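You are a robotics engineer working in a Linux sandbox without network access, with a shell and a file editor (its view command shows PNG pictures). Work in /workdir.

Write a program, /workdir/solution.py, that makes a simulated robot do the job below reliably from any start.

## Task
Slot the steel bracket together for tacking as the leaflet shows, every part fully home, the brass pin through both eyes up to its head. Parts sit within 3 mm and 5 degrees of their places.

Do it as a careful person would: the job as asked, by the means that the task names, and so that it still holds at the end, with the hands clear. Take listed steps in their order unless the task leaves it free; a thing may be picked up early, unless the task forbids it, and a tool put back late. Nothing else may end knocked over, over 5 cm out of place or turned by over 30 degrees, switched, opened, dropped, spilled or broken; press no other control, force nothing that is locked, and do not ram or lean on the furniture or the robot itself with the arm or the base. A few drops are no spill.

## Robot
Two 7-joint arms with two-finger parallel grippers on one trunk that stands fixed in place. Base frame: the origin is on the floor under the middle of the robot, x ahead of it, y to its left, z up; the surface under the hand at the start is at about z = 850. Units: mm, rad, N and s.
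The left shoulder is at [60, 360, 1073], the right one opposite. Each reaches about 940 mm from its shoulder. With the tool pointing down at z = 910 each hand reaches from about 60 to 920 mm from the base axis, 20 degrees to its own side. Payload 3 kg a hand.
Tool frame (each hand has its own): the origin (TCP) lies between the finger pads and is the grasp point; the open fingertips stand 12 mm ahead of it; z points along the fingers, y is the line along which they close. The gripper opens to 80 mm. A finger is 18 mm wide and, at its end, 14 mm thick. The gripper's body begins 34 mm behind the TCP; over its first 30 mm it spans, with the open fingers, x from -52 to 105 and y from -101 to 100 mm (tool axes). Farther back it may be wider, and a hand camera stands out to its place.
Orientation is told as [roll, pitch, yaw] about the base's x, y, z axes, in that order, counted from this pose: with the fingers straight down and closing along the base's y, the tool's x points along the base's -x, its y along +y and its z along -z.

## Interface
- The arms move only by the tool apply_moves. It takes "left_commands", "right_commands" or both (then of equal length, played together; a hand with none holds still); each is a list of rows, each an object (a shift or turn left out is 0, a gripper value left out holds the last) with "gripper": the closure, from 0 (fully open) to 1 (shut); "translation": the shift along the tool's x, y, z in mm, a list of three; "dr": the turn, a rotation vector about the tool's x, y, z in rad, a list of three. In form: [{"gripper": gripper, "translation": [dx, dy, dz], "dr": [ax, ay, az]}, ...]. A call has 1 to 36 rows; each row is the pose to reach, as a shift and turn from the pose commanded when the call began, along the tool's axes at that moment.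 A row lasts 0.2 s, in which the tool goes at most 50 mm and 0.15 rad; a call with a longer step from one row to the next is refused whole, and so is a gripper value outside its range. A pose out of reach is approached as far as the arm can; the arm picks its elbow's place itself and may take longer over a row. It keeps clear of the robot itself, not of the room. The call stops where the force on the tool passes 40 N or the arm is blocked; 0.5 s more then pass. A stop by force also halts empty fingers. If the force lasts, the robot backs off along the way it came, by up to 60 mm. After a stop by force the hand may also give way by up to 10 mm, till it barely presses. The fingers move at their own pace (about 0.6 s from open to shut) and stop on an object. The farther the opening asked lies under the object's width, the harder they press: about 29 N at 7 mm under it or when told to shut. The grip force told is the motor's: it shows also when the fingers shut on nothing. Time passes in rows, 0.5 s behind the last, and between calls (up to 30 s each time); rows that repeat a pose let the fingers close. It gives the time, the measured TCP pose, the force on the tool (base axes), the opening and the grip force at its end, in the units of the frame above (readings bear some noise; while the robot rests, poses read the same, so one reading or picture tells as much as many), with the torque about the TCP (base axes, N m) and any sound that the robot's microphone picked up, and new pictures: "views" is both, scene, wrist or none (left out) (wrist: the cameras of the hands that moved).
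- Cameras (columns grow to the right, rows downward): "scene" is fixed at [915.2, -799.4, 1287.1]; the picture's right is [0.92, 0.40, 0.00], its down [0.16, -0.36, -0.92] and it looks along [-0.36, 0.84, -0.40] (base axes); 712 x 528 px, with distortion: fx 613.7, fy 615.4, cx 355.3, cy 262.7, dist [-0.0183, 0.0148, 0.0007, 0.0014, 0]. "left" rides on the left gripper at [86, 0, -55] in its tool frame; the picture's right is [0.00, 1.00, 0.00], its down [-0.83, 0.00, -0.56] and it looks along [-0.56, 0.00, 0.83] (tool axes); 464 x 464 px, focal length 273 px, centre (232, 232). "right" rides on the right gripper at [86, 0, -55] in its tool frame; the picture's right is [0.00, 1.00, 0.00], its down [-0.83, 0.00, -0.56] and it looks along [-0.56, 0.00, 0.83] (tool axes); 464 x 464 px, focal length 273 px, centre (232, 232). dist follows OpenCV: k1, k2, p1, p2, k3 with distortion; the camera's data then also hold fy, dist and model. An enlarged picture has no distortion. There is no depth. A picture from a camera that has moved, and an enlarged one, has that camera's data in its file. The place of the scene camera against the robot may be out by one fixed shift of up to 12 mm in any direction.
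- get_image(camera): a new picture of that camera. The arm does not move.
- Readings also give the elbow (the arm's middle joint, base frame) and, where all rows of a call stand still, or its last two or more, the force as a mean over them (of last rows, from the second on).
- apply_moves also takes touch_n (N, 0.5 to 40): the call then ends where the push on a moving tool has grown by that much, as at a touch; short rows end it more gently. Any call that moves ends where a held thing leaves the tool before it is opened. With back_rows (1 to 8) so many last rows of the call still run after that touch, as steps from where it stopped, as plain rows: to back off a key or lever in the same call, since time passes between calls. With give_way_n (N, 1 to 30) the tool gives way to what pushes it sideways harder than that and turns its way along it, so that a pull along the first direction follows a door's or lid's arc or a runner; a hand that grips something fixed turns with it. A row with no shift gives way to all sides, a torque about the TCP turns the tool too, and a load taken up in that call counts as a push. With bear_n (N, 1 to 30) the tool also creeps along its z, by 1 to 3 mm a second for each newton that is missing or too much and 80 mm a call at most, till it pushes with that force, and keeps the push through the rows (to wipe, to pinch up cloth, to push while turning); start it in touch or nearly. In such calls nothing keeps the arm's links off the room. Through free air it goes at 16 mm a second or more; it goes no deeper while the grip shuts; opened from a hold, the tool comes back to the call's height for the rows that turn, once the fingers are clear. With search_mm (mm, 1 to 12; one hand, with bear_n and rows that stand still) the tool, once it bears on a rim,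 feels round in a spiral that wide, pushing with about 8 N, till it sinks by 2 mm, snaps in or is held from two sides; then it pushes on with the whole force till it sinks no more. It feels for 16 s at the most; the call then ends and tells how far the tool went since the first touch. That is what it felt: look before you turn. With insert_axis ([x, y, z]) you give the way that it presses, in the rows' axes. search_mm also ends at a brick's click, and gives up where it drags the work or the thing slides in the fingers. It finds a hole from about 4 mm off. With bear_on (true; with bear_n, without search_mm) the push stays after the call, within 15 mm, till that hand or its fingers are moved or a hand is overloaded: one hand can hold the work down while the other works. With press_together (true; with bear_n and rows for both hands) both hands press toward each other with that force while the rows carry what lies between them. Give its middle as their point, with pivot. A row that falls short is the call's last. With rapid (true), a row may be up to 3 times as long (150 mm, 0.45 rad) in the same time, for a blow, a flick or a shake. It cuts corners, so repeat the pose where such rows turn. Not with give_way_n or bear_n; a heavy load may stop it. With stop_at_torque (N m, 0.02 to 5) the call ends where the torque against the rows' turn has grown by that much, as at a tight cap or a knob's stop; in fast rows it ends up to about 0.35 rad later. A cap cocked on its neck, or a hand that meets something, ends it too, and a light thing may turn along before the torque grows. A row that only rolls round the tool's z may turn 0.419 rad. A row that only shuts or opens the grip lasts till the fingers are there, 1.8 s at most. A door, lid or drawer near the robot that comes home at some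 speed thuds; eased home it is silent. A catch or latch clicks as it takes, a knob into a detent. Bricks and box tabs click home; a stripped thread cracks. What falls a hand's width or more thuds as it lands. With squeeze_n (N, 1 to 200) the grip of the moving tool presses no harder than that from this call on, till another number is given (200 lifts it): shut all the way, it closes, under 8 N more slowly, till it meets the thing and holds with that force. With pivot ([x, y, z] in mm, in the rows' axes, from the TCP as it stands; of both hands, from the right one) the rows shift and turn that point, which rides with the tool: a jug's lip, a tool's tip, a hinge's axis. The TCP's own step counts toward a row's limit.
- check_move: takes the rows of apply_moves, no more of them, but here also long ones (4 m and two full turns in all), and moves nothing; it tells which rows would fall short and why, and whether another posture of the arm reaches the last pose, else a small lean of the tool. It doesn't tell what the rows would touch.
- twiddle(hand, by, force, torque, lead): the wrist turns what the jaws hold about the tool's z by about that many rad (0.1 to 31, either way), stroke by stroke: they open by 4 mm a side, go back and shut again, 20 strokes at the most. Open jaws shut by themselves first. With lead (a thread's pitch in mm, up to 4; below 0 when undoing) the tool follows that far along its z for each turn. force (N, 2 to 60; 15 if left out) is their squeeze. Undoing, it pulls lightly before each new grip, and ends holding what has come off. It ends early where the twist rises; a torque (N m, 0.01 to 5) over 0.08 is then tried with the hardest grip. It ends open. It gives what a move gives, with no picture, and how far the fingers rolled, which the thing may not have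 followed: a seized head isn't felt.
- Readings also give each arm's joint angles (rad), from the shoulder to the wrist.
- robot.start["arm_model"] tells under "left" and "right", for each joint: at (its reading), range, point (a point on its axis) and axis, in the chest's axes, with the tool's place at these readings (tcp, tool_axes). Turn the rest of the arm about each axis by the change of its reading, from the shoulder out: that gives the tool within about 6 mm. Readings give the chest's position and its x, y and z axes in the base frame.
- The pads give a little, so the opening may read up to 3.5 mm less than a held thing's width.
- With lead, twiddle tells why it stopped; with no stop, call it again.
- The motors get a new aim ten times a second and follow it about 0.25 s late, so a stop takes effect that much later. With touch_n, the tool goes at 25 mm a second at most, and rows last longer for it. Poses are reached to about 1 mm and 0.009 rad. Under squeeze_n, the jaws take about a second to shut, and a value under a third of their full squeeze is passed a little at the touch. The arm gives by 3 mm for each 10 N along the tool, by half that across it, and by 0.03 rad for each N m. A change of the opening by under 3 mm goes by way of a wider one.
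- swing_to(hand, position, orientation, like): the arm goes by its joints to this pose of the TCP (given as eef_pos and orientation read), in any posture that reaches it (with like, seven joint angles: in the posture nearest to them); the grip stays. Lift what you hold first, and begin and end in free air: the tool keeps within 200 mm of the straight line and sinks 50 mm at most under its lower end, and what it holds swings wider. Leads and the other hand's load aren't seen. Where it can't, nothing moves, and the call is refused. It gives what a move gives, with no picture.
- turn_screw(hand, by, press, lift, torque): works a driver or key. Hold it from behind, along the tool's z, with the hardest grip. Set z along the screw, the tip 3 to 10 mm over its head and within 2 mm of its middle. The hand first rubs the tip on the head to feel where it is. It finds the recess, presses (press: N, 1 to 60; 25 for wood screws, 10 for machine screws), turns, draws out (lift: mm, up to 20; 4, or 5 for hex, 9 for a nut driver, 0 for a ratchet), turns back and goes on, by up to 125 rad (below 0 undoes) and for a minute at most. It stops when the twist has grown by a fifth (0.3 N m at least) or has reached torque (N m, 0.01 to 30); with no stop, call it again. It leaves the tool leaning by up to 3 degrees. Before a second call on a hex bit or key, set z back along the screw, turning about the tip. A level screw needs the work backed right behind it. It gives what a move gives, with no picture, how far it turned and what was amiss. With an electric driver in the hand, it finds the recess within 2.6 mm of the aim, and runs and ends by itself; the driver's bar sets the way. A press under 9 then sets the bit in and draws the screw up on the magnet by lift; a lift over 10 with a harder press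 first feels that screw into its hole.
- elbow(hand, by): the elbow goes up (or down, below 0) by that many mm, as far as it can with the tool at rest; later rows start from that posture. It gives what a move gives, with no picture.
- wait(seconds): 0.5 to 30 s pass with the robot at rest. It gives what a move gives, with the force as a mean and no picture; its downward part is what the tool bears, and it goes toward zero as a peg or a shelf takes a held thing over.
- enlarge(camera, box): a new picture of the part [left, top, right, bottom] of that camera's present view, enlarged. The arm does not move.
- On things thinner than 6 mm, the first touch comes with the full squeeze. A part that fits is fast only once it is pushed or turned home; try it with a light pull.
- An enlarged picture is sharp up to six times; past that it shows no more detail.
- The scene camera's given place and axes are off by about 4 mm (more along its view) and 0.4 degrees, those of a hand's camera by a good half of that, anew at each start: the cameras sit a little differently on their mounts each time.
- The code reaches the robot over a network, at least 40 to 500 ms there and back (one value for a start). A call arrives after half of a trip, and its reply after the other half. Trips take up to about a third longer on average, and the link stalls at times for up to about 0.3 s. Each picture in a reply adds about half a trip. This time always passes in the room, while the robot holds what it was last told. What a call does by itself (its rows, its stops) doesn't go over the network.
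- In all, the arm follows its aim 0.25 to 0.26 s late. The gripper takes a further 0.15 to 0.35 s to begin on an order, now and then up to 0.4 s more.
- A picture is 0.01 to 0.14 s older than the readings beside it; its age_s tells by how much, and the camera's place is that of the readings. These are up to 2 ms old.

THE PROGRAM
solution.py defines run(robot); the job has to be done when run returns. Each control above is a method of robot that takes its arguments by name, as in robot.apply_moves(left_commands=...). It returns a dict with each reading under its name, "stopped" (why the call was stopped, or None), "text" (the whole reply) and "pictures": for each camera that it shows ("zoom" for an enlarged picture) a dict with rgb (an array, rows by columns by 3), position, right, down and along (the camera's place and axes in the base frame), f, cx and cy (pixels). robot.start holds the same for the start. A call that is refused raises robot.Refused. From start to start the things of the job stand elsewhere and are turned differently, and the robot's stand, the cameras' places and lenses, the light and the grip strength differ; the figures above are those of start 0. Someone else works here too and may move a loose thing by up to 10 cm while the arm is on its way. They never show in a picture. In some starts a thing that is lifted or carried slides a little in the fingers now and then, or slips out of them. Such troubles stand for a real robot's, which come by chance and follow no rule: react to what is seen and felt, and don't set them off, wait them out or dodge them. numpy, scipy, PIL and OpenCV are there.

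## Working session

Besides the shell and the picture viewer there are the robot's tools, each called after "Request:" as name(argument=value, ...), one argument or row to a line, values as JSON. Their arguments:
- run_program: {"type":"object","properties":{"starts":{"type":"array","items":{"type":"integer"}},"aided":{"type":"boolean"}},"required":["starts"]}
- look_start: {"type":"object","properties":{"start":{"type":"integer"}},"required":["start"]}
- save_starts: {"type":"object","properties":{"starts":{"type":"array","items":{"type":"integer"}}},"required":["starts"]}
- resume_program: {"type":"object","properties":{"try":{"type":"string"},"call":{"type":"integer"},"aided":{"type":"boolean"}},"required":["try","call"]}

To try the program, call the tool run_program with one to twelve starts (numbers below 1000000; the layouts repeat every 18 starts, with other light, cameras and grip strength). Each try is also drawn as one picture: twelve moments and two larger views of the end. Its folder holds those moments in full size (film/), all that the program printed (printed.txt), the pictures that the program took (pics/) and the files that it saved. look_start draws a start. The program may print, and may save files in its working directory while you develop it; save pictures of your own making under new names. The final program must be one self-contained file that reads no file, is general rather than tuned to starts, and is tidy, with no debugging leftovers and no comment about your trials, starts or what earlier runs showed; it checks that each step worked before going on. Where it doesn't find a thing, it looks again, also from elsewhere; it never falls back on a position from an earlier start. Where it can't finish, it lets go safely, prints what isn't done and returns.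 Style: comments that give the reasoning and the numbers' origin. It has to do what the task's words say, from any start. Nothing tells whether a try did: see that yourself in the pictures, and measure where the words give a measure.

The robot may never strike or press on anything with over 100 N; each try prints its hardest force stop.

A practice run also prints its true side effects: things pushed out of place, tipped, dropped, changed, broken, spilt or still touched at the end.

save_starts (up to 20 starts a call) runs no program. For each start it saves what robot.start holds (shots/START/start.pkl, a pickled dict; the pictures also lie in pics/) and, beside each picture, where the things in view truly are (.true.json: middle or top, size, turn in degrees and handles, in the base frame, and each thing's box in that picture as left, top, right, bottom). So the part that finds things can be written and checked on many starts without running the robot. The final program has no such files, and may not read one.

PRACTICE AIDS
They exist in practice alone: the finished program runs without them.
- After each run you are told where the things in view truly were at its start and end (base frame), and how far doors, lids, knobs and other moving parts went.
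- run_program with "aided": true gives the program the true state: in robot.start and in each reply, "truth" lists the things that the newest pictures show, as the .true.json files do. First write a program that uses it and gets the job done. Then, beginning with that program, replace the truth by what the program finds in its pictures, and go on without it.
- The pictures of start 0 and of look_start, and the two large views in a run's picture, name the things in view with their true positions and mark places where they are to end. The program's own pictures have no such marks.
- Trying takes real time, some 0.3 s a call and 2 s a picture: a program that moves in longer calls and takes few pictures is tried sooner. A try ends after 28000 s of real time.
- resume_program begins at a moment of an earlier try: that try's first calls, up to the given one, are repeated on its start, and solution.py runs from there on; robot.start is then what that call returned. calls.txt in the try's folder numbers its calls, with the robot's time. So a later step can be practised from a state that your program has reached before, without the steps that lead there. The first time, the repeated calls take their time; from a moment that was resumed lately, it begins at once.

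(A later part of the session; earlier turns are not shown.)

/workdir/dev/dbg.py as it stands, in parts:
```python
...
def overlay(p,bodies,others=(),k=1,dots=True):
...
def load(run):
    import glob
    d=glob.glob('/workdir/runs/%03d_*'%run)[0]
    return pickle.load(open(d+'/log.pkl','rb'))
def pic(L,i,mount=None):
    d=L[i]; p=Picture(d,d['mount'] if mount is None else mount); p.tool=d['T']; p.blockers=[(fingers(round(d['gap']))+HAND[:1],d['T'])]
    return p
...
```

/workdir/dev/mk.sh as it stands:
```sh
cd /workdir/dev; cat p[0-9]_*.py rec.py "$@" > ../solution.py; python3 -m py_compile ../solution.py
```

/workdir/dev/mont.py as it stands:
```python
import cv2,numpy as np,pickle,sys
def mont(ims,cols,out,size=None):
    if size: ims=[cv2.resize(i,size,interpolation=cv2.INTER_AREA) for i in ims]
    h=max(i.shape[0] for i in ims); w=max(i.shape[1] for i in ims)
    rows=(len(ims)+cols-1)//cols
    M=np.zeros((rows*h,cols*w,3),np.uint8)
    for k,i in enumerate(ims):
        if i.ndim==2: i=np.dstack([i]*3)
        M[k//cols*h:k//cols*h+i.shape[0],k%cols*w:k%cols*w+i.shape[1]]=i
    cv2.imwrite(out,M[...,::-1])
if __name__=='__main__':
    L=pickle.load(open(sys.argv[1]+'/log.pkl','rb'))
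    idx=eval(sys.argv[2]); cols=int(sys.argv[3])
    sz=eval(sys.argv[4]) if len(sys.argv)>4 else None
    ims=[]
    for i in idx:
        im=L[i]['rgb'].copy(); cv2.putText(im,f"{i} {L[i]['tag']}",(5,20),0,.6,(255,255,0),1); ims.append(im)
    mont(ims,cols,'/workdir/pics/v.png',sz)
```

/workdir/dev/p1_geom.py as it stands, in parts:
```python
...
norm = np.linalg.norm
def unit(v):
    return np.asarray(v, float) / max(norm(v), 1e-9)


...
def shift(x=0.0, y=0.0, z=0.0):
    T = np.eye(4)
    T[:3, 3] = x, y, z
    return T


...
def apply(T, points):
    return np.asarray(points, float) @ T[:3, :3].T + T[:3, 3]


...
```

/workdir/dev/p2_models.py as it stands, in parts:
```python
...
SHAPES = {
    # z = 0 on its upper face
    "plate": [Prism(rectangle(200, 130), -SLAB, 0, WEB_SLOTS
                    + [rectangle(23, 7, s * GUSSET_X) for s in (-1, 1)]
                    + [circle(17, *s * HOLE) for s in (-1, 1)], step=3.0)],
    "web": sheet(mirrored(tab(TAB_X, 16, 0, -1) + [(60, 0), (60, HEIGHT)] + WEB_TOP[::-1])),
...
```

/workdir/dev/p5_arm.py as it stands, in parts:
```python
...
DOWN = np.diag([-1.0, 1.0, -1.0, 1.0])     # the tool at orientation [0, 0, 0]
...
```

Request:
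run_program(
  starts=[3,8,0],
  aided=true,
)

```text
start 3: the program ran to its end; ended at 485 s after 245 calls; force stops 0; side effects: none; picture: runs/012_start3/film.png
truly, at the start (base frame, mm): slotted foot plate middle [613.0, -326.0, 854.0], turned -132.0 degrees; long web middle [391.0, -118.0, 894.0], turned -44.0 degrees; toe gusset middle [482.0, -206.0, 888.0], turned -44.0 degrees; eye lug middle [544.0, -140.0, 888.0], turned -44.0 degrees; bolt boss middle [683.0, -265.0, 869.0], turned -160.0 degrees; long web middle [423.0, -86.0, 894.0], turned -44.0 degrees; toe gusset middle [513.0, -173.0, 888.0], turned -44.0 degrees; eye lug middle [575.0, -108.0, 888.0], turned -44.0 degrees; bolt boss middle [708.0, -115.0, 861.0], turned -64.0 degrees; cross rib middle [454.0, -53.0, 887.0], turned -44.0 degrees; cross rib middle [485.0, -21.0, 887.0], turned -44.0 degrees; cross rib middle [517.0, 11.0, 887.0], turned -44.0 degrees; slotted deck middle [565.0, 61.0, 876.0], turned -44.0 degrees; brass lining pin middle [678.0, 10.0, 872.0], turned 46.0 degrees; plate rack board middle [525.0, -45.0, 862.0], turned -44.0 degrees
truly, at the end (base frame, mm): slotted foot plate middle [613.0, -326.0, 854.0], turned -132.0 degrees; long web middle [599.0, -314.0, 883.0], turned -132.0 degrees; toe gusset middle [568.0, -376.0, 876.0], turned -132.0 degrees; eye lug middle [602.0, -338.0, 934.0], turned -42.0 degrees; bolt boss middle [633.0, -240.0, 861.0], turned -172.0 degrees; long web middle [626.0, -339.0, 883.0], turned -132.0 degrees; toe gusset middle [657.0, -277.0, 876.0], turned 48.0 degrees; eye lug middle [623.0, -314.0, 934.0], turned -42.0 degrees; bolt boss middle [591.0, -413.0, 861.0], turned -60.0 degrees;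 cross rib middle [642.0, -294.0, 883.0], turned -42.0 degrees; cross rib middle [583.0, -359.0, 883.0], turned -42.0 degrees; cross rib middle [613.0, -326.0, 883.0], turned -42.0 degrees; slotted deck middle [613.0, -326.0, 912.0], turned -132.0 degrees; brass lining pin middle [678.0, 10.0, 872.0], turned -131.0 degrees; bracket leaflet middle [870.0, 49.0, 983.0], turned -45.0 degrees; plate rack board middle [524.0, -46.0, 862.0], turned -44.0 degrees
truly, parts that move: teaching monitor turns from -8 (shut) to 3 (open) degrees: 0 at the start, 0 to 0 on the way, 0 at the end; clamp screw turns from -1440 (shut) to 1440 (open) degrees: -240 at the start, -240 to -240 on the way, -240 at the end; clamp pad slides from -7 (shut) to 7 (open) mm: -1.2 at the start, -1.2 to -1.2 on the way, -1.2 at the end; clamp arm slides from -20 (shut) to 60 (open) mm: 0.5 at the start, 0.5 to 0.5 on the way, 0.5 at the end
FAILED 12 Lost('the pin is not where it was')
real 535 cpu 93

start 8: the program ran to its end; ended at 282 s after 156 calls; force stops 1, the hardest at 40 N; side effects: br gusset1 is still touched; picture: runs/012_start8/film.png
truly, at the start (base frame, mm): slotted foot plate middle [607.0, -323.0, 854.0], turned -124.0 degrees; long web middle [400.0, -110.0, 894.0], turned -45.0 degrees; toe gusset middle [489.0, -199.0, 888.0], turned -45.0 degrees; eye lug middle [552.0, -134.0, 888.0], turned -45.0 degrees; bolt boss middle [587.0, -254.0, 869.0], turned 47.0 degrees; long web middle [431.0, -78.0, 894.0], turned -45.0 degrees; toe gusset middle [520.0, -167.0, 888.0], turned -45.0 degrees; eye lug middle [583.0, -102.0, 888.0], turned -45.0 degrees; bolt boss middle [680.0, -133.0, 861.0], turned -130.0 degrees; cross rib middle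 [463.0, -46.0, 887.0], turned -45.0 degrees; cross rib middle [495.0, -14.0, 887.0], turned -45.0 degrees; cross rib middle [527.0, 18.0, 887.0], turned -45.0 degrees; slotted deck middle [576.0, 67.0, 876.0], turned -45.0 degrees; brass lining pin middle [688.0, 15.0, 872.0], turned 45.0 degrees; plate rack board middle [534.0, -39.0, 862.0], turned -45.0 degrees; clamp screw middle [831.0, -442.0, 948.0], turned to -240.0 degrees (shut -1440.0, open 1440.0)
truly, at the end (base frame, mm): slotted foot plate middle [608.0, -324.0, 854.0], turned -124.0 degrees; long web middle [623.0, -334.0, 883.0], turned -124.0 degrees; toe gusset middle [571.0, -380.0, 876.0], turned -123.0 degrees; eye lug middle [551.0, -135.0, 888.0], turned -45.0 degrees; bolt boss middle [478.0, -292.0, 861.0], turned 46.0 degrees; long web middle [593.0, -314.0, 883.0], turned -124.0 degrees; toe gusset middle [645.0, -268.0, 876.0], turned 56.0 degrees; eye lug middle [583.0, -103.0, 888.0], turned -45.0 degrees; bolt boss middle [680.0, -133.0, 861.0], turned -130.0 degrees; cross rib middle [583.0, -361.0, 883.0], turned -34.0 degrees; cross rib middle [608.0, -324.0, 883.0], turned -34.0 degrees; cross rib middle [632.0, -288.0, 883.0], turned -34.0 degrees; slotted deck middle [575.0, 67.0, 876.0], turned -45.0 degrees; brass lining pin middle [688.0, 15.0, 872.0], turned -133.0 degrees; plate rack board middle [533.0, -40.0, 862.0], turned -45.0 degrees; clamp pad middle [828.0, -445.0, 904.0], slid to -1.2 (shut -7.0, open 7.0)
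truly, parts that move: clamp screw turns from -1440 (shut) to 1440 (open) degrees: -240 at the start, -240 to -240 on the way, -240 at the end; teaching monitor turns from -8 (shut) to 3 (open) degrees: 0 at the start, 0 to 0 on the way, 0 at the end; clamp pad slides from -7 (shut) to 7 (open) mm: -1.2 at the start, -1.2 to -1.2 on the way, -1.2 at the end
FAILED 6 Trouble('the gusset cannot be made out in the fingers')
real 299 cpu 21

start 0: the program ran to its end; ended at 135 s after 53 calls; force stops 1, the hardest at 40 N; side effects: none; picture: runs/012_start0/film.png
truly, at the start (base frame, mm): slotted foot plate middle [643.0, -218.0, 854.0], turned 9.0 degrees; long web middle [436.0, 16.0, 894.0], turned -45.0 degrees; toe gusset middle [524.0, -74.0, 888.0], turned -45.0 degrees; eye lug middle [588.0, -10.0, 888.0], turned -45.0 degrees; bolt boss middle [662.0, -201.0, 869.0], turned -106.0 degrees; long web middle [468.0, 48.0, 894.0], turned -45.0 degrees; toe gusset middle [556.0, -42.0, 888.0], turned -45.0 degrees; eye lug middle [620.0, 22.0, 888.0], turned -45.0 degrees; bolt boss middle [588.0, -161.0, 869.0], turned -64.0 degrees; cross rib middle [500.0, 79.0, 887.0], turned -45.0 degrees; cross rib middle [532.0, 111.0, 887.0], turned -45.0 degrees; cross rib middle [564.0, 142.0, 887.0], turned -45.0 degrees; slotted deck middle [614.0, 191.0, 876.0], turned -45.0 degrees; brass lining pin middle [726.0, 138.0, 872.0], turned 45.0 degrees; clamp screw middle [866.0, -336.0, 948.0], turned to -240.0 degrees (shut -1440.0, open 1440.0); clamp pad middle [863.0, -339.0, 904.0], slid to -1.2 (shut -7.0, open 7.0)
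truly, at the end (base frame, mm): slotted foot plate middle [623.0, -222.0, 854.0], turned -1.0 degrees; long web middle [436.0, 16.0, 894.0], turned -45.0 degrees; toe gusset middle [524.0, -74.0, 888.0], turned -45.0 degrees; eye lug middle [588.0, -10.0, 888.0], turned -45.0 degrees; bolt boss middle [683.0, -84.0, 861.0], turned -106.0 degrees; long web middle [468.0, 48.0, 894.0], turned -45.0 degrees; toe gusset middle [556.0, -42.0, 888.0], turned -45.0 degrees; eye lug middle [620.0, 22.0, 888.0], turned -45.0 degrees; bolt boss middle [613.0, -98.0, 861.0], turned -64.0 degrees; cross rib middle [500.0, 79.0, 887.0], turned -45.0 degrees; cross rib middle [532.0, 111.0, 887.0], turned -45.0 degrees; cross rib middle [564.0, 142.0, 887.0], turned -45.0 degrees; slotted deck middle [614.0, 191.0, 876.0], turned -45.0 degrees; brass lining pin middle [726.0, 138.0, 872.0], turned 45.0 degrees; clamp screw middle [866.0, -336.0, 948.0], turned to -240.0 degrees (shut -1440.0, open 1440.0); clamp pad middle [863.0, -339.0, 904.0], slid to -1.2 (shut -7.0, open 7.0)
truly, parts that move: clamp screw turns from -1440 (shut) to 1440 (open) degrees: -240 at the start, -240 to -240 on the way, -240 at the end; clamp pad slides from -7 (shut) to 7 (open) mm: -1.2 at the start, -1.2 to -1.2 on the way, -1.2 at the end; clamp arm slides from -20 (shut) to 60 (open) mm: 0.5 at the start, 0.5 to 0.5 on the way, 0.5 at the end
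FAILED 0 Lost('the plate is not where it was')
real 90 cpu 9
```

```bash
cd /workdir; cut -c1-190 runs/012_start3/notes.txt | grep -v 'sight plate\|^  \+[~^sF]' | sed -n '1,200p' | awk 'NR<14 || NR>48' 
```

```text
[9] mount right 5 [0.035 1.7 1.3 -0.000 -0.003 0.001]
[9] park right 0.00 [724.7 -211.6 857.5] 0.00
[10] sight boss [-0.7 0.7 -0.000 -0.000 -0.001 0.000] 0.64
[10] gripped boss 23.10 [0.3 0.2 -0.3 -0.000 0.003 -0.002] [0.030 0.2 0.080]
[11] load boss [0.099 -0.067 0.1 0.001 -0.001 0.000] 0.48 far [0.9 -0.2 -0.2 0.000 -0.019 -0.000] 0.53
[11] set down boss [-0.092 -0.2 -0.2 -0.001 -0.002 -0.002]
[12] sight boss [-0.1 0.3 0.002 0.000 -0.001 0.000] 0.76
[12] PLAN web right 0.77 0.00
[13] sight web [0.5 0.4 -0.003 -0.003 -0.000 -0.007] 0.70
[13] gripped web 5.70 [-0.3 -0.8 0.2 -0.001 0.002 0.004] [0.5 0.7 0.3]
[15] load web [-0.079 -0.021 -0.5 -0.000 -0.004 -0.002] 0.73 far [0.3 0.011 -0.6 -0.000 -0.012 -0.001] 0.75
[17] load web [0.051 -0.090 0.020 0.000 -0.001 -0.001] 0.74 far [-0.9 -0.1 0.4 -0.000 0.001 -0.001] 0.76
[17] touch -0.20 [1.0 -0.8 -0.2 0.003 -0.002 0.002] [1.5 0.9 -3.0] True
[39]    TRUE in tool frame [2.2 -1.2 -0.6] tilt 0
[39] load rib [-0.1 -0.079 -0.3 0.004 0.000 -0.005] 0.70 far [0.4 -0.2 0.3 0.002 0.078 -0.005] 0.75
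[40]    TRUE in tool frame [2.2 -1.4 -0.9] tilt 0
[41]    TRUE in tool frame [2.2 -1.4 -0.9] tilt 0
[41] load rib [-0.073 -0.043 0.051 0.000 0.000 -0.001] 0.72 far [-1.8 -0.1 0.9 -0.002 0.028 -0.003] 0.78
[41] touch 23.02 [-0.033 -0.8 23.0 -0.002 0.001 -0.002] [1.7 -1.0 -1.8] True
[41] search [-0.1 -1.4 -0.6 0.003 0.001 0.009] [1.1 1.5 3.8] stopped in row 2 (right hand): it sank and bears again, or is held from two sides; the com
[42]    TRUE in tool frame [2.0 -1.4 -0.6] tilt 0
[43]    TRUE in tool frame [2.0 -1.4 -0.6] tilt 0
[43] load rib [-0.051 0.061 0.2 -0.001 0.001 0.001] 0.77 far [-1.9 0.1 1.9 -0.001 0.083 0.001] 0.76
[43] held at [1.3 -0.1 -0.2 0.000 0.002 0.003] [1.1 1.5 3.8]
[44] sight rib [0.079 -0.2 0.002 -0.003 -0.000 0.001] 0.83
[44] seated rib [0.3 -0.3 -0.2 -0.003 -0.000 0.002]
[44] PLAN rib right 0.43 0.00
[45] sight rib [0.1 -0.2 0.001 -0.004 0.000 -0.006] 0.84
[45] gripped rib 5.80 [-0.5 -0.4 -0.2 0.001 0.002 -0.005] [0.4 0.3 0.020]
[47] load rib [-0.2 -0.2 0.1 0.002 -0.000 -0.006] 0.82 far [-0.2 -0.2 0.3 0.002 -0.001 -0.006] 0.83
[49] load rib [-0.039 0.032 0.073 0.000 -0.000 0.001] 0.84 far [-0.057 0.029 0.1 0.000 -0.001 0.000] 0.84
[49] touch 0.00 [0.7 0.1 0.004 -0.005 -0.003 0.001] [0.7 -1.3 -1.8] True
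[51] load rib [-0.1 -0.090 0.048 -0.001 -0.000 -0.001] 0.83 far [-0.7 -0.043 0.4 -0.001 0.002 -0.000] 0.82
[51] held at [0.5 -0.3 0.021 -0.006 -0.001 0.001] [0.7 -1.3 -1.8]
[52] sight rib [0.5 -0.3 0.002 0.003 0.000 0.003] 0.82
[52] seated rib [0.6 -0.2 -0.006 0.003 0.000 0.004]
[52] PLAN gusset right 2.86 0.00
[53] sight gusset [-0.8 -1.0 -0.003 0.002 0.000 -0.005] 0.81
[53] gripped gusset 5.20 [-0.7 -0.4 -0.003 -0.002 0.002 0.002] [0.4 0.2 0.1]
[55] load gusset [0.041 0.2 -0.4 -0.002 -0.000 -0.001] 0.63 far [-6.0 0.3 1.4 0.001 -0.065 0.001] 0.45
[57] load gusset [-0.021 -0.011 -0.042 -0.001 -0.000 -0.002] 0.70 far [3.1 -0.1 0.9 -0.003 -0.014 -0.003] 0.68
[57] touch 6.87 [0.3 -0.097 6.9 -0.003 0.002 0.005] [1.0 0.4 0.4] True
[57] search [-1.6 0.7 -0.5 0.002 0.002 -0.000] [-1.0 0.4 6.5] stopped in row 2 (right hand): it sank and bears again, or is held from two sides; the com
[59] load gusset [-0.023 -0.055 0.010 -0.001 -0.000 -0.002] 0.74 far [1.9 -0.059 0.3 -0.001 -0.036 -0.001] 0.74
[59] held at [-1.6 -0.2 -0.5 0.002 0.002 -0.001] [-1.0 0.4 6.5]
[60] sight gusset [-0.038 -0.064 0.001 0.003 -0.000 0.000] 0.74
[60] seated gusset [-0.4 -0.2 -0.001 0.003 -0.000 -0.000]
[60] PLAN gusset right 14.24 0.26
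[61] sight gusset [-0.089 -0.6 0.001 -0.002 -0.000 -0.007] 0.75
[61] gripped gusset 5.50 [-0.5 0.2 0.3 -0.001 -0.003 -0.004] [0.5 -0.3 0.080]
[63] load gusset [0.052 -0.017 -0.004 0.001 -0.001 -0.001] 0.76 far [-0.1 -0.038 0.7 0.001 -0.012 -0.001] 0.77
[64]    TRUE in tool frame [-0.5 -1.5 -0.1] tilt 0
[65]    TRUE in tool frame [-0.5 -1.5 -0.1] tilt 0
[65] load gusset [-0.071 -0.036 0.1 0.000 -0.000 -0.000] 0.72 far [-1.1 -0.028 1.1 0.000 0.000 -0.000] 0.72
[65] touch 0.36 [0.040 -0.7 0.4 0.003 -0.003 0.001] [-0.4 0.5 0.4] True
[67] load gusset [-0.008 0.010 0.071 -0.000 0.000 0.000] 0.59 far [-5.1 0.005 0.5 -0.000 0.098 -0.000] 0.60
[67] held at [-0.043 0.4 0.2 0.002 -0.004 0.001] [-0.4 0.5 0.4]
[68] sight gusset [-0.2 -0.2 -0.000 -0.005 0.000 -0.005] 0.68
[68] seated gusset [-0.2 0.3 -0.3 -0.005 0.000 -0.004]
[68] PLAN boss right 3.77 0.00
[69] sight boss [-0.6 1.4 0.002 -0.000 -0.001 -0.000] 0.67
[69] gripped boss 22.70 [-0.075 0.2 0.1 0.003 0.003 0.004] [-0.050 -0.1 0.040]
[71] load boss [-0.1 -0.1 0.088 0.001 -0.000 -0.000] 0.50 far [0.1 -0.2 0.044 0.000 -0.022 -0.000] 0.57
[73] load boss [-0.083 -0.033 0.2 -0.001 -0.000 -0.000] 0.48 far [0.082 -0.042 0.056 -0.001 -0.018 0.000] 0.57
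[73] touch 0.26 [0.3 -1.1 0.3 -0.002 -0.001 -0.002] [1.1 0.000 -0.5] True
[75] load boss [-0.2 0.030 -0.1 0.000 -0.001 -0.000] 0.50 far [3.4 0.2 -2.1 -0.000 -0.056 -0.000] 0.53
[75] held at [0.3 0.4 -0.018 -0.002 -0.001 -0.002] [1.1 0.000 -0.5]
[76] sight boss [0.1 0.8 0.001 -0.000 -0.000 0.000] 0.67
[76] seated boss [0.6 0.8 -0.7 -0.000 -0.000 0.000]
[76] PLAN boss right 4.71 0.00
[77] sight boss [0.4 0.012 0.003 0.000 -0.001 -0.000] 0.77
[77] gripped boss 22.90 [-0.5 -0.2 -0.3 0.003 -0.003 -0.002] [0.070 0.010 0.3]
[78]    TRUE in tool frame [1.5 0.9 -0.1] tilt 0
[79]    TRUE in tool frame [1.5 0.9 -0.1] tilt 0
[79] load boss [-0.1 -0.2 0.083 -0.000 -0.001 0.000] 0.50 far [-0.006 -0.2 0.052 0.000 -0.015 0.000] 0.54
[80]    TRUE in tool frame [1.2 1.3 0.2] tilt 0
[81]    TRUE in tool frame [1.2 1.3 0.2] tilt 0
[81] load boss [-0.072 -0.002 0.1 0.000 -0.000 0.000] 0.49 far [0.2 0.017 -0.041 -0.000 -0.016 0.000] 0.57
[81] touch 0.28 [-0.5 0.5 0.3 0.005 0.000 -0.002] [0.3 0.000 0.2] True
[83] load boss [-0.2 -0.001 -0.082 0.000 -0.001 0.000] 0.54 far [2.5 0.070 -1.6 -0.000 -0.046 -0.000] 0.54
[83] held at [0.5 -0.2 0.052 0.005 0.000 -0.002] [0.3 0.000 0.2]
[84] sight boss [0.2 -0.3 0.000 0.000 -0.000 -0.000] 0.65
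[84] seated boss [0.2 -0.2 -0.090 0.000 -0.000 0.000]
[84] PLAN deck right 3.12 0.00
[85] sight deck [-0.2 0.2 0.002 -0.000 0.003 -0.006] 0.74
[85] gripped deck 56.00 [-0.3 0.8 -0.3 -0.002 -0.000 -0.001] [-0.3 0.2 0.3]
[87]    TRUE in tool frame [0.086 -1.5 0.4] tilt 0
[87] load deck [-0.8 -0.3 -0.1 -0.000 -0.001 -0.005] 0.71 far [-1.2 -0.3 -0.037 -0.001 -0.002 -0.005] 0.73
[89] load deck [-0.1 -0.008 0.032 -0.001 -0.000 0.000] 0.73 far [-0.1 -0.008 0.039 -0.001 0.000 0.000] 0.73
[89] touch -0.26 [-0.005 -0.2 -0.3 -0.001 0.001 -0.005] [-0.1 -1.5 -2.4] True
[91] load deck [-0.2 0.010 -0.089 -0.002 -0.002 0.000] 0.77 far [-0.1 0.013 -0.098 -0.002 -0.002 0.000] 0.77
[91] held at [-0.1 0.7 -0.2 -0.002 -0.002 -0.003] [-0.1 -1.5 -2.4]
[92] sight deck [-0.2 0.3 -0.012 0.000 0.001 -0.003] 0.79
[92] seated deck [-0.2 0.4 0.008 0.000 0.001 -0.003]
[92] PLAN lug right 0.02 0.00
[93] sight lug [0.5 0.7 -0.003 -0.003 -0.000 -0.012] 0.76
[93] gripped lug 6.00 [0.3 0.027 -0.2 0.009 -0.002 -0.003] [0.3 0.1 -0.2]
[94]    TRUE in tool frame [3.2 -1.4 -0.6] tilt 0
[95]    TRUE in tool frame [3.2 -1.4 -0.6] tilt 0
[95] load lug [-0.027 -0.2 0.065 -0.001 -0.000 0.001] 0.66 far [-0.6 -0.2 0.5 -0.003 -0.072 0.001] 0.76
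[95] sight deck [0.005 -0.1 -0.009 0.003 0.001 0.005] 0.75
[96]    TRUE in tool frame [2.6 -1.7 -0.085] tilt 0
[97]    TRUE in tool frame [2.6 -1.7 -0.085] tilt 0
[97] load lug [0.036 0.058 0.1 0.001 0.000 -0.001] 0.63 far [-0.6 -0.042 0.4 -0.001 -0.067 -0.001] 0.71
[97] sight deck [0.030 0.1 0.000 0.004 -0.000 -0.002] 0.78
[97] touch 7.27 [0.061 0.7 7.3 -0.000 -0.001 -0.000] [0.3 0.000 -0.5] True
[97] search [0.4 -1.7 -0.1 -0.000 0.001 -0.000] [-1.2 -0.2 7.1] stopped in row 2 (right hand): it sank and bears again, or is held from two sides; the com
[98]    TRUE in tool frame [2.5 -1.3 0.086] tilt 0
[99]    TRUE in tool frame [2.6 -1.3 0.1] tilt 0
[99] load lug [-0.079 0.076 -0.034 0.001 -0.000 -0.001] 0.66 far [0.9 0.002 -0.057 0.000 -0.1 -0.002] 0.76
[99] sight deck [-0.067 -0.4 -0.016 -0.001 0.002 -0.000] 0.71
[99] held at [2.1 -0.2 -0.4 -0.000 -0.000 -0.001] [-1.2 -0.2 7.1]
[100] sight deck [0.2 0.094 -0.002 0.002 -0.000 -0.000] 0.70
[100] sight lug [0.5 0.2 -0.002 0.010 -0.000 -0.003] 0.77
[100] seated lug [0.5 0.3 0.000 0.010 0.000 -0.003]
[100] PLAN lug right 1.44 0.00
[101] sight lug [-0.009 -0.6 -0.000 -0.001 0.000 -0.007] 0.81
[101] gripped lug 6.10 [-0.3 -0.057 0.4 -0.003 0.002 0.002] [0.4 0.5 -0.1]
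[103] load lug [-0.062 -0.2 0.094 0.000 -0.000 -0.001] 0.75 far [-0.1 -0.2 0.1 0.000 0.004 -0.002] 0.75
[103] sight deck [0.1 0.6 0.003 -0.003 -0.000 -0.006] 0.72
[105] load lug [0.095 0.012 -0.018 -0.001 -0.000 -0.001] 0.75 far [0.1 0.012 0.027 -0.000 -0.005 -0.001] 0.75
[105] sight deck [0.1 -0.3 -0.010 -0.002 -0.002 0.000] 0.75
[105] touch -0.13 [0.4 0.5 -0.1 -0.002 -0.004 0.003] [0.2 -0.7 0.000] True
[107] load lug [0.088 -0.030 -0.046 -0.000 -0.000 -0.000] 0.70 far [0.2 -0.022 -0.018 -0.000 -0.008 -0.000] 0.70
[107] sight deck [-0.1 -0.1 -0.018 -0.002 -0.002 0.003] 0.76
[107] held at [0.5 -0.2 -0.2 -0.002 -0.003 0.003] [0.2 -0.7 0.000]
[108] sight deck [-0.2 0.3 -0.005 -0.001 0.000 -0.000] 0.69
[108] sight lug [0.2 0.1 -0.000 0.004 -0.000 0.002] 0.69
[108] seated lug [0.4 0.041 0.005 0.004 -0.000 0.002]
[109] sight pin [-2.4 0.6 -0.000 -0.000 0.000 0.007] 0.33
[109] FAILED Traceback (most recent call last):
    try: job.assemble()
    return self.relay_pin(part, goals)
    raise Lost(thing)
<run_path>.Lost: the pin is not where it was
```

```bash
cd /workdir; cut -c1-190 runs/012_start8/notes.txt | grep -v 'sight plate' | grep '^\[' | tail -32; echo; grep '^\[' runs/012_start0/notes.txt | cut -c1-190; tail -8 runs/012_start0/calls.txt | cut -c1-200
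```

```text
[45] gripped rib 5.80 [0.2 -0.6 2.5 0.006 0.002 0.005] [-0.2 0.030 0.2]
[46]    TRUE in tool frame [0.9 -1.6 -0.3] tilt 0
[47]    TRUE in tool frame [0.9 -1.6 -0.3] tilt 0
[47] load rib [-0.041 -0.3 0.4 0.002 -0.000 0.002] 0.78 far [4.5 -0.1 -1.4 0.002 -0.021 -0.002] 0.65
[48]    TRUE in tool frame [0.5 -1.3 0.7] tilt 0
[49]    TRUE in tool frame [0.5 -1.3 0.7] tilt 0
[49] load rib [-0.4 0.015 0.1 0.001 -0.000 -0.000] 0.80 far [-1.9 0.031 -0.7 0.002 0.081 -0.000] 0.76
[49] touch 0.13 [-0.078 -1.1 0.1 0.004 -0.001 -0.002] [1.3 -0.6 -0.9] True
[51] load rib [-0.054 -0.1 0.100 -0.002 -0.001 -0.001] 0.82 far [-0.048 -0.1 0.1 -0.002 -0.002 -0.001] 0.83
[51] held at [0.6 0.1 -0.1 0.001 -0.002 -0.003] [1.3 -0.6 -0.9]
[52] sight rib [0.6 0.4 -0.003 0.006 -0.000 -0.003] 0.84
[52] seated rib [0.4 0.5 0.3 0.006 -0.000 -0.003]
[52] PLAN gusset right 2.11 0.00
[53] sight gusset [1.5 -1.8 -0.004 0.007 -0.000 -0.000] 0.86
[53] gripped gusset 5.40 [-0.6 0.2 -0.5 0.003 0.003 -0.005] [0.7 0.8 -0.070]
[55] load gusset [0.048 0.4 0.3 -0.001 -0.000 0.001] 0.66 far [-2.8 0.2 -5.3 0.002 -0.1 0.002] 0.51
[57] load gusset [0.1 0.1 0.005 0.002 0.000 -0.000] 0.76 far [0.7 0.1 -0.1 0.003 -0.034 0.001] 0.80
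[57] touch 6.42 [-0.4 1.4 6.4 -0.001 0.001 -0.004] [0.5 1.0 -0.7] True
[57] search [-2.1 3.1 0.2 0.003 0.003 0.019] [-0.040 1.2 6.5] stopped in row 2 (right hand): it sank and bears again, or is held from two sides; the com
[59] load gusset [0.067 -0.1 0.2 -0.003 -0.000 -0.002] 0.70 far [0.7 -0.099 0.038 -0.002 -0.038 -0.001] 0.74
[59] held at [-0.2 0.2 0.2 0.000 0.004 0.005] [-0.040 1.2 6.5]
[60] sight gusset [0.1 0.1 0.001 -0.004 -0.000 0.012] 0.80
[60] seated gusset [-0.2 -0.085 -0.095 -0.004 -0.000 0.012]
[60] PLAN gusset right 23.49 0.00
[61] sight gusset [2.1 -1.8 0.001 0.003 0.000 0.012] 0.77
[61] gripped gusset 5.60 [-0.7 0.1 0.5 0.003 0.004 -0.002] [0.3 -0.1 0.2]
[63] load gusset [-0.041 -0.4 -0.056 0.003 -0.001 -0.001] 0.70 far [3.2 -0.5 -0.8 0.002 -0.019 0.001] 0.66
[65] load gusset [-0.2 0.002 0.050 -0.000 -0.001 0.001] 0.74 far [-1.0 -0.034 0.6 -0.000 0.006 0.001] 0.75
[65] touch 6.08 [1.6 -0.7 6.1 -0.004 0.001 0.004] [0.6 0.2 -0.8] True
[65] search [1.4 -0.4 -0.3 0.003 -0.002 -0.005] [-3.0 -1.3 7.1] stopped in row 2 (right hand): it sank and bears again, or is held from two sides; the com
[67] load gusset [0.028 -0.063 0.073 0.000 0.000 0.000] 0.27 far [-6.6 0.043 0.7 0.000 -0.077 -0.000] 0.04
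[67] FAILED Traceback (most recent call last):

[9] mount right 5 [2.1 -1.1 2.1 0.002 -0.000 0.004]
[9] park right 0.00 [613.2 -98.5 857.5] 0.00
[10] sight boss [1.2 -0.6 0.000 -0.000 -0.000 0.000] 0.69
[10] gripped boss 23.00 [-0.5 -0.040 -0.4 -0.000 0.004 0.000] [-0.060 -0.1 0.1]
[11] load boss [0.060 -0.8 0.014 0.001 0.000 0.000] 0.47 far [4.4 -0.3 -2.1 0.001 -0.045 0.000] 0.37
[11] set down boss [0.050 -0.2 0.086 -0.001 -0.000 0.000]
[12] sight boss [-0.1 -0.3 0.002 -0.000 -0.001 0.000] 0.78
[12] park right 0.00 [683.9 -84.4 857.5] 0.00
[13] sight boss [0.8 -1.2 -0.003 0.000 0.000 -0.000] 0.71
[13] gripped boss 22.80 [-0.3 0.2 0.4 0.002 0.002 0.002] [-0.3 -0.010 -0.010]
[14] load boss [0.2 -0.9 0.1 0.001 -0.000 0.000] 0.55 far [0.7 -0.8 0.066 0.002 -0.018 -0.000] 0.57
[14] set down boss [0.039 0.099 -0.1 0.001 0.000 0.002]
[15] sight boss [-0.076 -0.2 0.003 -0.000 -0.001 0.000] 0.78
[15] hook right -0.20 (3.141592653589793, -0.085) 7.60 [-85.7 23.7 0.000]
[16] sight plate [0.092 0.3 -0.3 0.000 0.000 0.001] 0.73
[16] hooked 4.93 [-2.2 -2.0 15.5]
[16] towed 4.63 [0.6 1.1 0.4] stopped in row 6 (right hand): the force on the tool passed its limit at 40 N (the readings are from after the stop); the commanded pose is now the measured one
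[17] sight plate [0.4 18.9 -0.4 0.000 0.000 0.2] 0.26
[17] FAILED Traceback (most recent call last):
46 113.6 s enlarge
47 121.4 s apply_moves
48 121.9 s get_image
49 127.1 s apply_moves
50 129.3 s apply_moves
51 131.3 s apply_moves
52 134.5 s apply_moves
53 135.0 s get_image
```

```bash
cd /workdir; head -c 2500 runs/010_start13/printed.txt; echo; head -c 1500 runs/009_start13/printed.txt; python3 dev/mont.py runs/012_start0 "[15,16,17]" 3 "(464,464)"; cp pics/v.png pics/v2.png; ls runs/012_start0/film
```

```text
flat 0.3 ['-0.6:0.8', '-0.4:2.1', '-0.3:4.0', '-0.2:5.1', '-0.4:7.3', '-0.4:7.1', '-0.2:9.0', '-0.1:10.1', '0.1:11.1', '0.3:13.1'] [-3.08 -0.84 13.07]
flat 0.52 ['-1.0:0.6', '-0.8:2.1', '-0.6:4.0', '-0.5:5.5', '-0.5:5.5', '0.0:6.7', '0.1:8.2', '0.3:10.0', '0.4:11.3', '0.3:12.8'] [-3.47 -0.35 12.75]
flat 0.75 ['-0.8:0.1', '-0.3:1.1', '-0.1:3.5', '-0.1:3.3', '0.1:5.2', '0.2:6.5', '0.3:7.8', '0.4:9.7', '0.4:10.9', '0.5:12.8'] [-0.38 -1.   12.79]
hole 0.52 0 ['0.7:0.1', '0.9:1.8', '0.9:2.3', '1.1:3.9', '1.2:5.3', '1.3:6.4', '1.5:8.1', '1.5:8.4', '1.6:9.5', '1.8:11.1', '2.0:12.0'] [-2.57  2.89 12.03]
hole 0.52 4 ['0.4:-0.1', '1.2:-0.0', '1.7:1.0', '2.7:2.3', '3.1:3.6', '3.1:4.1', '3.2:5.3', '3.5:7.0', '3.6:8.2', '3.7:9.2', '3.9:10.7'] [-2.57  0.29 10.71]
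hole 0.75 0 ['2.2:-0.1', '2.2:0.1', '3.1:-0.3', '3.4:1.8', '4.0:3.6', '4.1:3.9', '4.2:5.3', '4.4:6.4', '4.4:6.8', '4.5:7.6', '4.5:9.4'] [-5.16 -0.35  9.36]
hole 0.52 2 ['1.1:0.5', '1.3:1.8', '1.5:3.9', '1.5:4.1', '1.8:5.4', '1.9:7.1', '2.1:8.1', '2.2:9.4', '2.3:10.4', '2.4:12.1'] [-5.91  0.41 12.14]
drag [ 834.3 -126.8  873.2] F [2.12 3.91 9.53]  140.1
  depth 3.1293373995133607
    [865.0, -83.0, 854.0] -129.0 hole [ 845.121 -173.453  858.   ]
drag [ 831.5 -129.4  873.5] F [ 4.25  6.16 10.02]  142.3
  depth 2.829337399513406
    [863.0, -85.0, 854.0] -130.0 hole [ 841.586 -176.989  858.   ]
drag [ 824.1 -136.2  873.8] F [ 3.17  7.09 10.8 ]  144.7
  depth 2.5293373995134516
    [860.0, -92.0, 854.0] -132.0 hole [ 834.515 -184.06   858.   ]
drag [ 811.  -150.2  874.1] F [ 3.11  8.14 12.19]  147.5
  depth 2.2293373995133834
    [853.0, -108.0, 854.0] -137.0 hole [ 820.373 -198.202  858.   ]
drag [ 751.8 -212.5  875.3] F [ 5.04  8.9  14.86]  152.5
  depth 1.0293373995134516
    [814.0, -180.0, 854.0] -152.0 hole [ 756.733 -261.841  858.   ]
drag [ 666.9 -304.9  874.9] F [ 6.16  6.87 13.33]  158.7
  depth 1.4293373995134289
    [735.0, -284.0, 854.0] -162.0 hole [ 664.809 -353.765  858.   ]
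drag [ 557.6 -250.4  868.3] F [ 4.52 -3.97  6.36]  165.0
  depth 8.029337399513452
    [703.0, -285.0, 854.0] 176.0 hole [ 561.91  -292.026  858.   ]

cal [ 0.991 -0.073 -1.123  0.009  0.324  1.406 -0.734  0.001  0.006 -0.003] 0.3152178685826517
reach (np.float64(2.8642423540990336), np.float64(0.22842990056410262))
above [ 837.2 -124.5  893.7] err [0. 0. 0.] F [ 0.23 -0.03 -0.23] None 25.9
near [ 835.2 -126.2  877.8] err [-0.439  0.335 -0.351] F [0.2 0.7 0.4] None 27.8
down [ 835.2 -126.5  873.9] err [ 0. -0.  0.] F [-0.5  0.8  0.7] stopped in row 9 (right hand): the force on the tool changed by as much as was asked; the commanded pose now lies on the row's line, as far along as the tool got 30.4
depth 0.8193311227819322
drag [ 816.2 -145.1  876.5] err [ 0.  0. -0.] F [3.4 4.1 5.7] None 32.5
    [860.0, -88.0, 854.0] -132.0 hole [ 827.462 -191.134  858.   ]
drag [ 746.8 -217.9  869.4] err [0. 0. 0.] F [ 0.6  0.  -0.5] None 36.7
    [860.0, -88.0, 854.0] -132.0 hole [ 756.752 -261.845  858.   ]
drag [ 662.4 -307.6  872.8] err [ 0.158 -0.034  0.007] F [0.8 0.5 0.6] None 41.5
    [860.0, -88.0, 854.0] -132.0 hole [ 664.828 -353.769  858.   ]
drag [ 552.5 -246.   873.1] err [-0.52  -0.603 -0.594] F [-0.7  0.1  0.7] None 46.3
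    [860.0, -88.0, 854.0] -132.0 hole [ 561.929 -292.029  858.   ]
none after 0
00_0s.png
01_14s.png
02_22s.png
03_31s.png
04_49s.png
05_65s.png
06_71s.png
07_83s.png
08_97s.png
09_110s.png
10_122s.png
11_135s.png
```

View /workdir/runs/012_start0/film.png

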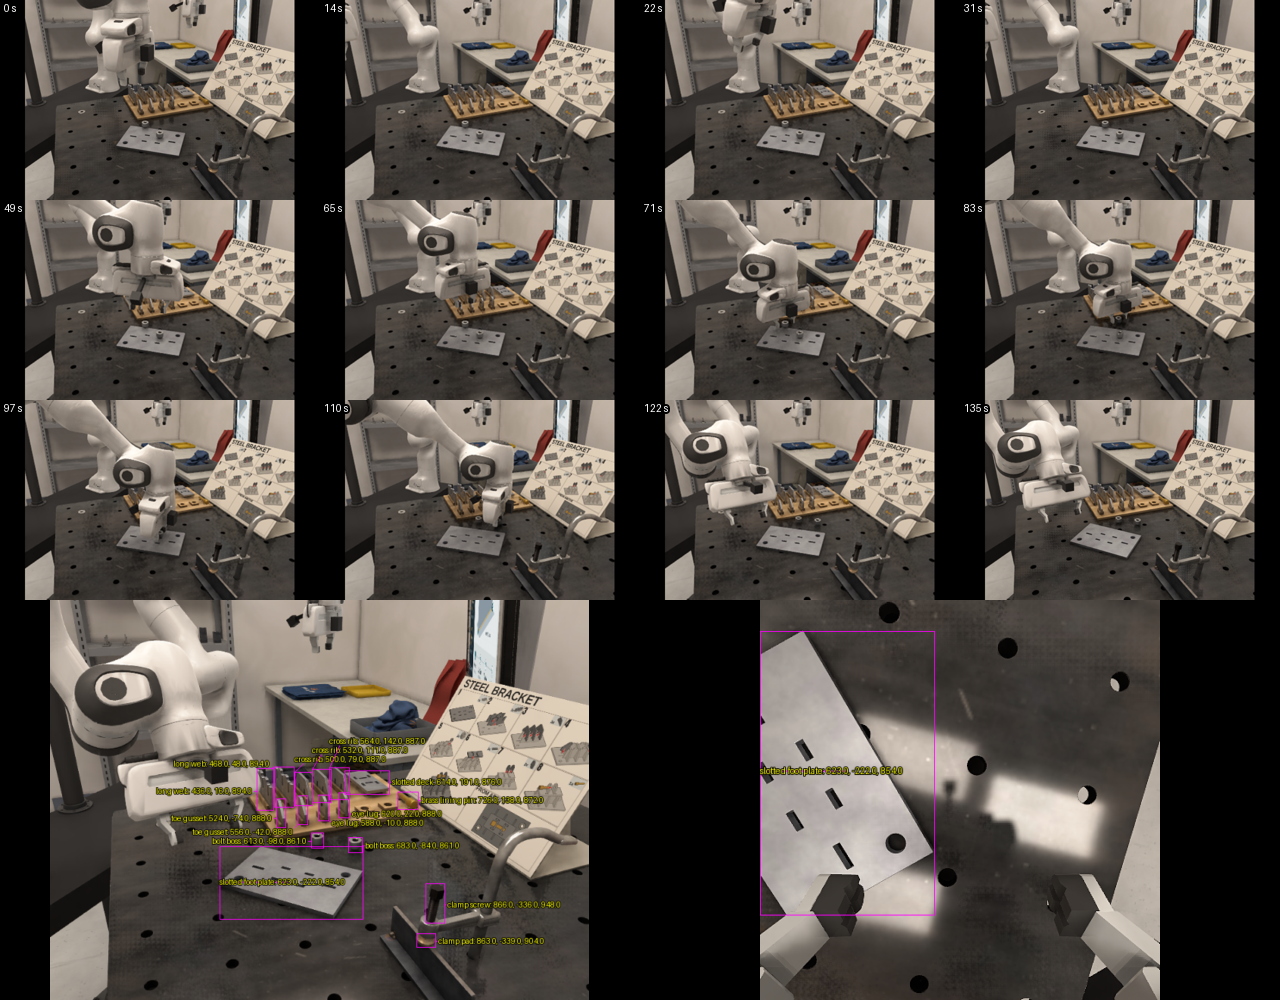

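```bash
cd /workdir/dev; cat > x1.py <<'EOF'
def run(robot):
    s=robot.start
    pose=shift(*s['right_eef_pos']); pose[:3,:3]=Rotation.from_euler('xyz',s['right_orientation']).as_matrix(); pose=pose@DOWN
    way=unit([-85.7,23.7,0]); print(s['right_eef_pos'],s['right_orientation'],s['right_wrist_force'],s['right_joint angles'])
    for k in range(14):
        r=robot.apply_moves(right_commands=[{'translation':(pose[:3,:3].T@way*d).tolist()} for d in (3,6,6)])
        print(r['right_eef_pos'],r['right_orientation'],r['right_wrist_force'],r['right_wrist_torque'],(r['stopped'] or '')[:60])
EOF
sh mk.sh x1.py
```

```text
(no output)
```

Request:
resume_program(
  try="012_start0",
  call=50,
  aided=true,
)

```text
start 0: the program ran to its end; ended at 148 s after 14 calls; force stops 0; side effects: br base is still touched; picture: runs/013_start0/film.png
truly, at the start (base frame, mm): slotted foot plate middle [643.0, -218.0, 854.0], turned 9.0 degrees; long web middle [436.0, 16.0, 894.0], turned -45.0 degrees; toe gusset middle [524.0, -74.0, 888.0], turned -45.0 degrees; eye lug middle [588.0, -10.0, 888.0], turned -45.0 degrees; bolt boss middle [662.0, -201.0, 869.0], turned -106.0 degrees; long web middle [468.0, 48.0, 894.0], turned -45.0 degrees; toe gusset middle [556.0, -42.0, 888.0], turned -45.0 degrees; eye lug middle [620.0, 22.0, 888.0], turned -45.0 degrees; bolt boss middle [588.0, -161.0, 869.0], turned -64.0 degrees; cross rib middle [500.0, 79.0, 887.0], turned -45.0 degrees; cross rib middle [532.0, 111.0, 887.0], turned -45.0 degrees; cross rib middle [564.0, 142.0, 887.0], turned -45.0 degrees; slotted deck middle [614.0, 191.0, 876.0], turned -45.0 degrees; brass lining pin middle [726.0, 138.0, 872.0], turned 45.0 degrees;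 clamp screw middle [866.0, -336.0, 948.0], turned to -240.0 degrees (shut -1440.0, open 1440.0); clamp pad middle [863.0, -339.0, 904.0], slid to -1.2 (shut -7.0, open 7.0)
truly, at the end (base frame, mm): slotted foot plate middle [582.0, -227.0, 854.0], turned -14.0 degrees; long web middle [436.0, 16.0, 894.0], turned -45.0 degrees; toe gusset middle [524.0, -74.0, 888.0], turned -45.0 degrees; eye lug middle [588.0, -10.0, 888.0], turned -45.0 degrees; bolt boss middle [683.0, -83.0, 861.0], turned -106.0 degrees; long web middle [468.0, 48.0, 894.0], turned -45.0 degrees; toe gusset middle [556.0, -42.0, 888.0], turned -45.0 degrees; eye lug middle [620.0, 22.0, 888.0], turned -45.0 degrees; bolt boss middle [613.0, -98.0, 861.0], turned -64.0 degrees; cross rib middle [500.0, 79.0, 887.0], turned -45.0 degrees; cross rib middle [532.0, 111.0, 887.0], turned -45.0 degrees; cross rib middle [564.0, 142.0, 887.0], turned -45.0 degrees; slotted deck middle [614.0, 191.0, 876.0], turned -45.0 degrees; brass lining pin middle [726.0, 138.0, 872.0], turned 45.0 degrees; plate rack board middle [571.0, 86.0, 862.0], turned -45.0 degrees; clamp pad middle [863.0, -339.0, 904.0], slid to -1.2 (shut -7.0, open 7.0)
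truly, parts that move: clamp screw turns from -1440 (shut) to 1440 (open) degrees: -240 at the start, -240 to -240 on the way, -240 at the end; clamp pad slides from -7 (shut) to 7 (open) mm: -1.2 at the start, -1.2 to -1.2 on the way, -1.2 at the end; clamp arm slides from -20 (shut) to 60 (open) mm: 0.5 at the start, 0.5 to 0.5 on the way, 0.5 at the end
[548.9, -312.2, 871.3] [0.056, 0.529, 2.66] [-2.0, -2.7, 15.3] [-0.101, 0.171, 0.162, 2.491, -1.452, 0.339, -1.223]
[546.7, -311.6, 871.4] [0.052, 0.532, 2.644] [7.0, -3.7, 15.8] [0.57, -0.42, -0.34] 
[540.7, -308.6, 871.4] [0.054, 0.532, 2.644] [7.4, -1.6, 15.6] [0.59, -0.44, -0.35] 
[535.8, -307.1, 871.5] [0.053, 0.532, 2.644] [9.9, -0.5, 15.5] [0.56, -0.45, -0.39] 
[529.7, -305.3, 871.5] [0.054, 0.531, 2.646] [9.0, -0.2, 15.0] [0.52, -0.4, -0.37] 
[522.9, -303.4, 871.7] [0.054, 0.532, 2.646] [7.7, -2.0, 14.0] [0.52, -0.41, -0.29] 
[518.0, -301.9, 871.4] [0.056, 0.532, 2.648] [8.0, -0.4, 14.2] [0.53, -0.39, -0.32] 
[511.8, -300.1, 871.6] [0.052, 0.532, 2.646] [7.9, -0.9, 14.2] [0.58, -0.41, -0.3] 
[506.8, -299.0, 871.5] [0.056, 0.532, 2.646] [8.3, -1.4, 14.6] [0.51, -0.37, -0.36] 
[500.6, -297.3, 871.6] [0.056, 0.53, 2.646] [7.4, -1.8, 15.0] [0.56, -0.48, -0.36] 
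[495.1, -295.4, 871.4] [0.054, 0.532, 2.646] [8.7, -1.4, 15.1] [0.59, -0.42, -0.37] 
[488.3, -293.3, 871.3] [0.054, 0.532, 2.649] [7.5, -0.4, 15.4] [0.56, -0.37, -0.28] 
[483.3, -292.1, 871.4] [0.054, 0.532, 2.648] [7.6, -0.5, 15.2] [0.57, -0.4, -0.33] 
[477.2, -290.2, 871.4] [0.054, 0.531, 2.646] [10.4, 1.0, 7.7] [0.28, 0.01, -0.38] 
[470.9, -288.5, 871.2] [0.058, 0.531, 2.648] [7.2, -2.5, 14.2] [0.52, -0.34, -0.27]
```

```bash
cd /workdir/dev; cat > b3.py <<'EOF'
from dbg import *
import glob
L=pickle.load(open('/workdir/runs/012_start3/log.pkl','rb'))
CENTRE={'web':(0,0,25),'rib':(0,0,25),'gusset':(1,0,18.25),'lug':(0,0,18.25),'deck':(0,0,4),'boss':(0,0,3.25),'pin':(11.5,0,0),'plate':(0,0,-4)}
for i in range(10,len(L)):
    d=L[i]
    for kind,T,held in d['things']:
        if held:
            c=apply(T,CENTRE[kind]); ts=[t for t in d['truth'] if kind in t['name']]
            t=min(ts,key=lambda t:norm(c-t['centre'])); e=(np.array(t['centre'])-c)@d['T'][:3,:3]
            print(i,kind,np.round(e,1),t['tilt'],end=' | ')
    if not any(h for _,_,h in d['things']): print()
ims=[]
for i in (37,39,41,93,95,97):
    p=pic(L,i); th=L[i]['things']
    b=[(SHAPES[k],T) for k,T,h in th if h] or [(SHAPES[k],T) for k,T,h in th if k in('rib','lug')]
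    ims.append(overlay(p,b,k=1.4))
mont(ims,3,'/workdir/pics/v.png')
EOF
python3 b3.py
```

```text
11 boss [-1.1 -0.2 -0.2] 0 | 

14 web [ 0.5 -0.5  0.6] 0 | 15 web [ 0.5 -0.5  0.6] 0 | 16 web [ 0.5 -1.  -0.1] 0 | 17 web [ 0.5 -1.  -0.1] 0 | 18 web [ 0.2 -0.9 -0.2] 0 | 19 web [ 0.2 -0.9 -0.2] 0 | 

22 web [ 1.1 -0.9  0.3] 0 | 23 web [ 1.1 -0.9  0.3] 0 | 24 web [ 0.4 -0.5 -0.8] 0 | 25 web [ 0.4 -0.5 -0.8] 0 | 26 web [ 0.5 -0.7 -0.3] 1 | 27 web [ 0.5 -0.7 -0.3] 1 | 

30 rib [ 4.2 -1.7 -0.1] 0 | 31 rib [ 4.2 -1.6 -0.1] 0 | 32 rib [ 3.  -1.6 -0.4] 0 | 33 rib [ 3.  -1.6 -0.3] 0 | 34 rib [ 3.5 -1.4  0.1] 0 | 35 rib [ 3.5 -1.4  0.1] 0 | 

38 rib [ 2.2 -1.2 -0.6] 0 | 39 rib [ 2.2 -1.2 -0.6] 0 | 40 rib [ 2.2 -1.4 -0.9] 0 | 41 rib [ 2.2 -1.4 -0.9] 0 | 42 rib [ 2.  -1.4 -0.6] 0 | 43 rib [ 2.  -1.4 -0.6] 0 | 

46 rib [-0.1  0.1 -0.7] 0 | 47 rib [-0.1  0.  -0.7] 0 | 48 rib [-0.   0.3  0.5] 0 | 49 rib [-0.   0.2 -0.5] 0 | 50 rib [-0.   0.5 -0. ] 0 | 51 rib [-0.1  0.5 -0. ] 0 | 

54 gusset [ 0.9 -0.8 -0.1] 0 | 55 gusset [ 0.9 -0.9 -0.1] 0 | 56 gusset [ 0.4 -0.9 -0.1] 0 | 57 gusset [ 0.4 -0.9 -0.1] 0 | 58 gusset [ 0.6 -0.9  0.1] 0 | 59 gusset [ 0.6 -0.8  0. ] 0 | 

62 gusset [-0.2 -1.1  0.2] 0 | 63 gusset [-0.3 -1.1  0.3] 0 | 64 gusset [-0.5 -1.5 -0.1] 0 | 65 gusset [-0.5 -1.5 -0.1] 0 | 66 gusset [ 0.1 -1.3  0.2] 0 | 67 gusset [ 0.1 -1.3  0.2] 0 | 

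70 boss [ 0.4 -1.4 -0.1] 0 | 71 boss [ 0.4 -1.4 -0.1] 0 | 72 boss [-0.1 -1.4 -0.1] 0 | 73 boss [-0.1 -1.4 -0.1] 0 | 74 boss [ 0.6 -0.9  0.4] 0 | 75 boss [ 0.6 -0.9  0.4] 0 | 

78 boss [ 1.5  0.9 -0.1] 0 | 79 boss [ 1.5  0.9 -0.1] 0 | 80 boss [1.2 1.3 0.2] 0 | 81 boss [1.2 1.3 0.2] 0 | 82 boss [0.9 0.6 0.4] 0 | 83 boss [0.9 0.6 0.4] 0 | 

86 deck [ 0.8 -0.9  0.4] 0 | 87 deck [ 0.1 -1.5  0.4] 0 | 88 deck [-0.5 -1.1  0.4] 0 | 89 deck [-0.5 -1.1  0.4] 0 | 90 deck [-0.6 -0.8  0.3] 0 | 91 deck [-0.6 -0.7  0.2] 0 | 

94 lug [ 3.2 -1.4 -0.6] 0 | 95 lug [ 3.2 -1.4 -0.6] 0 | 96 lug [ 2.6 -1.7 -0.1] 0 | 97 lug [ 2.6 -1.7 -0.1] 0 | 98 lug [ 2.5 -1.3  0.1] 0 | 99 lug [ 2.6 -1.3  0.1] 0 | 

102 lug [-0.3  0.7  0.3] 0 | 103 lug [-0.3  0.7  0.3] 0 | 104 lug [-0.2  0.9 -0.5] 0 | 105 lug [-0.2  0.9 -0.4] 0 | 106 lug [0.3 0.8 0.3] 0 | 107 lug [0.3 0.8 0.3] 0 | 
```

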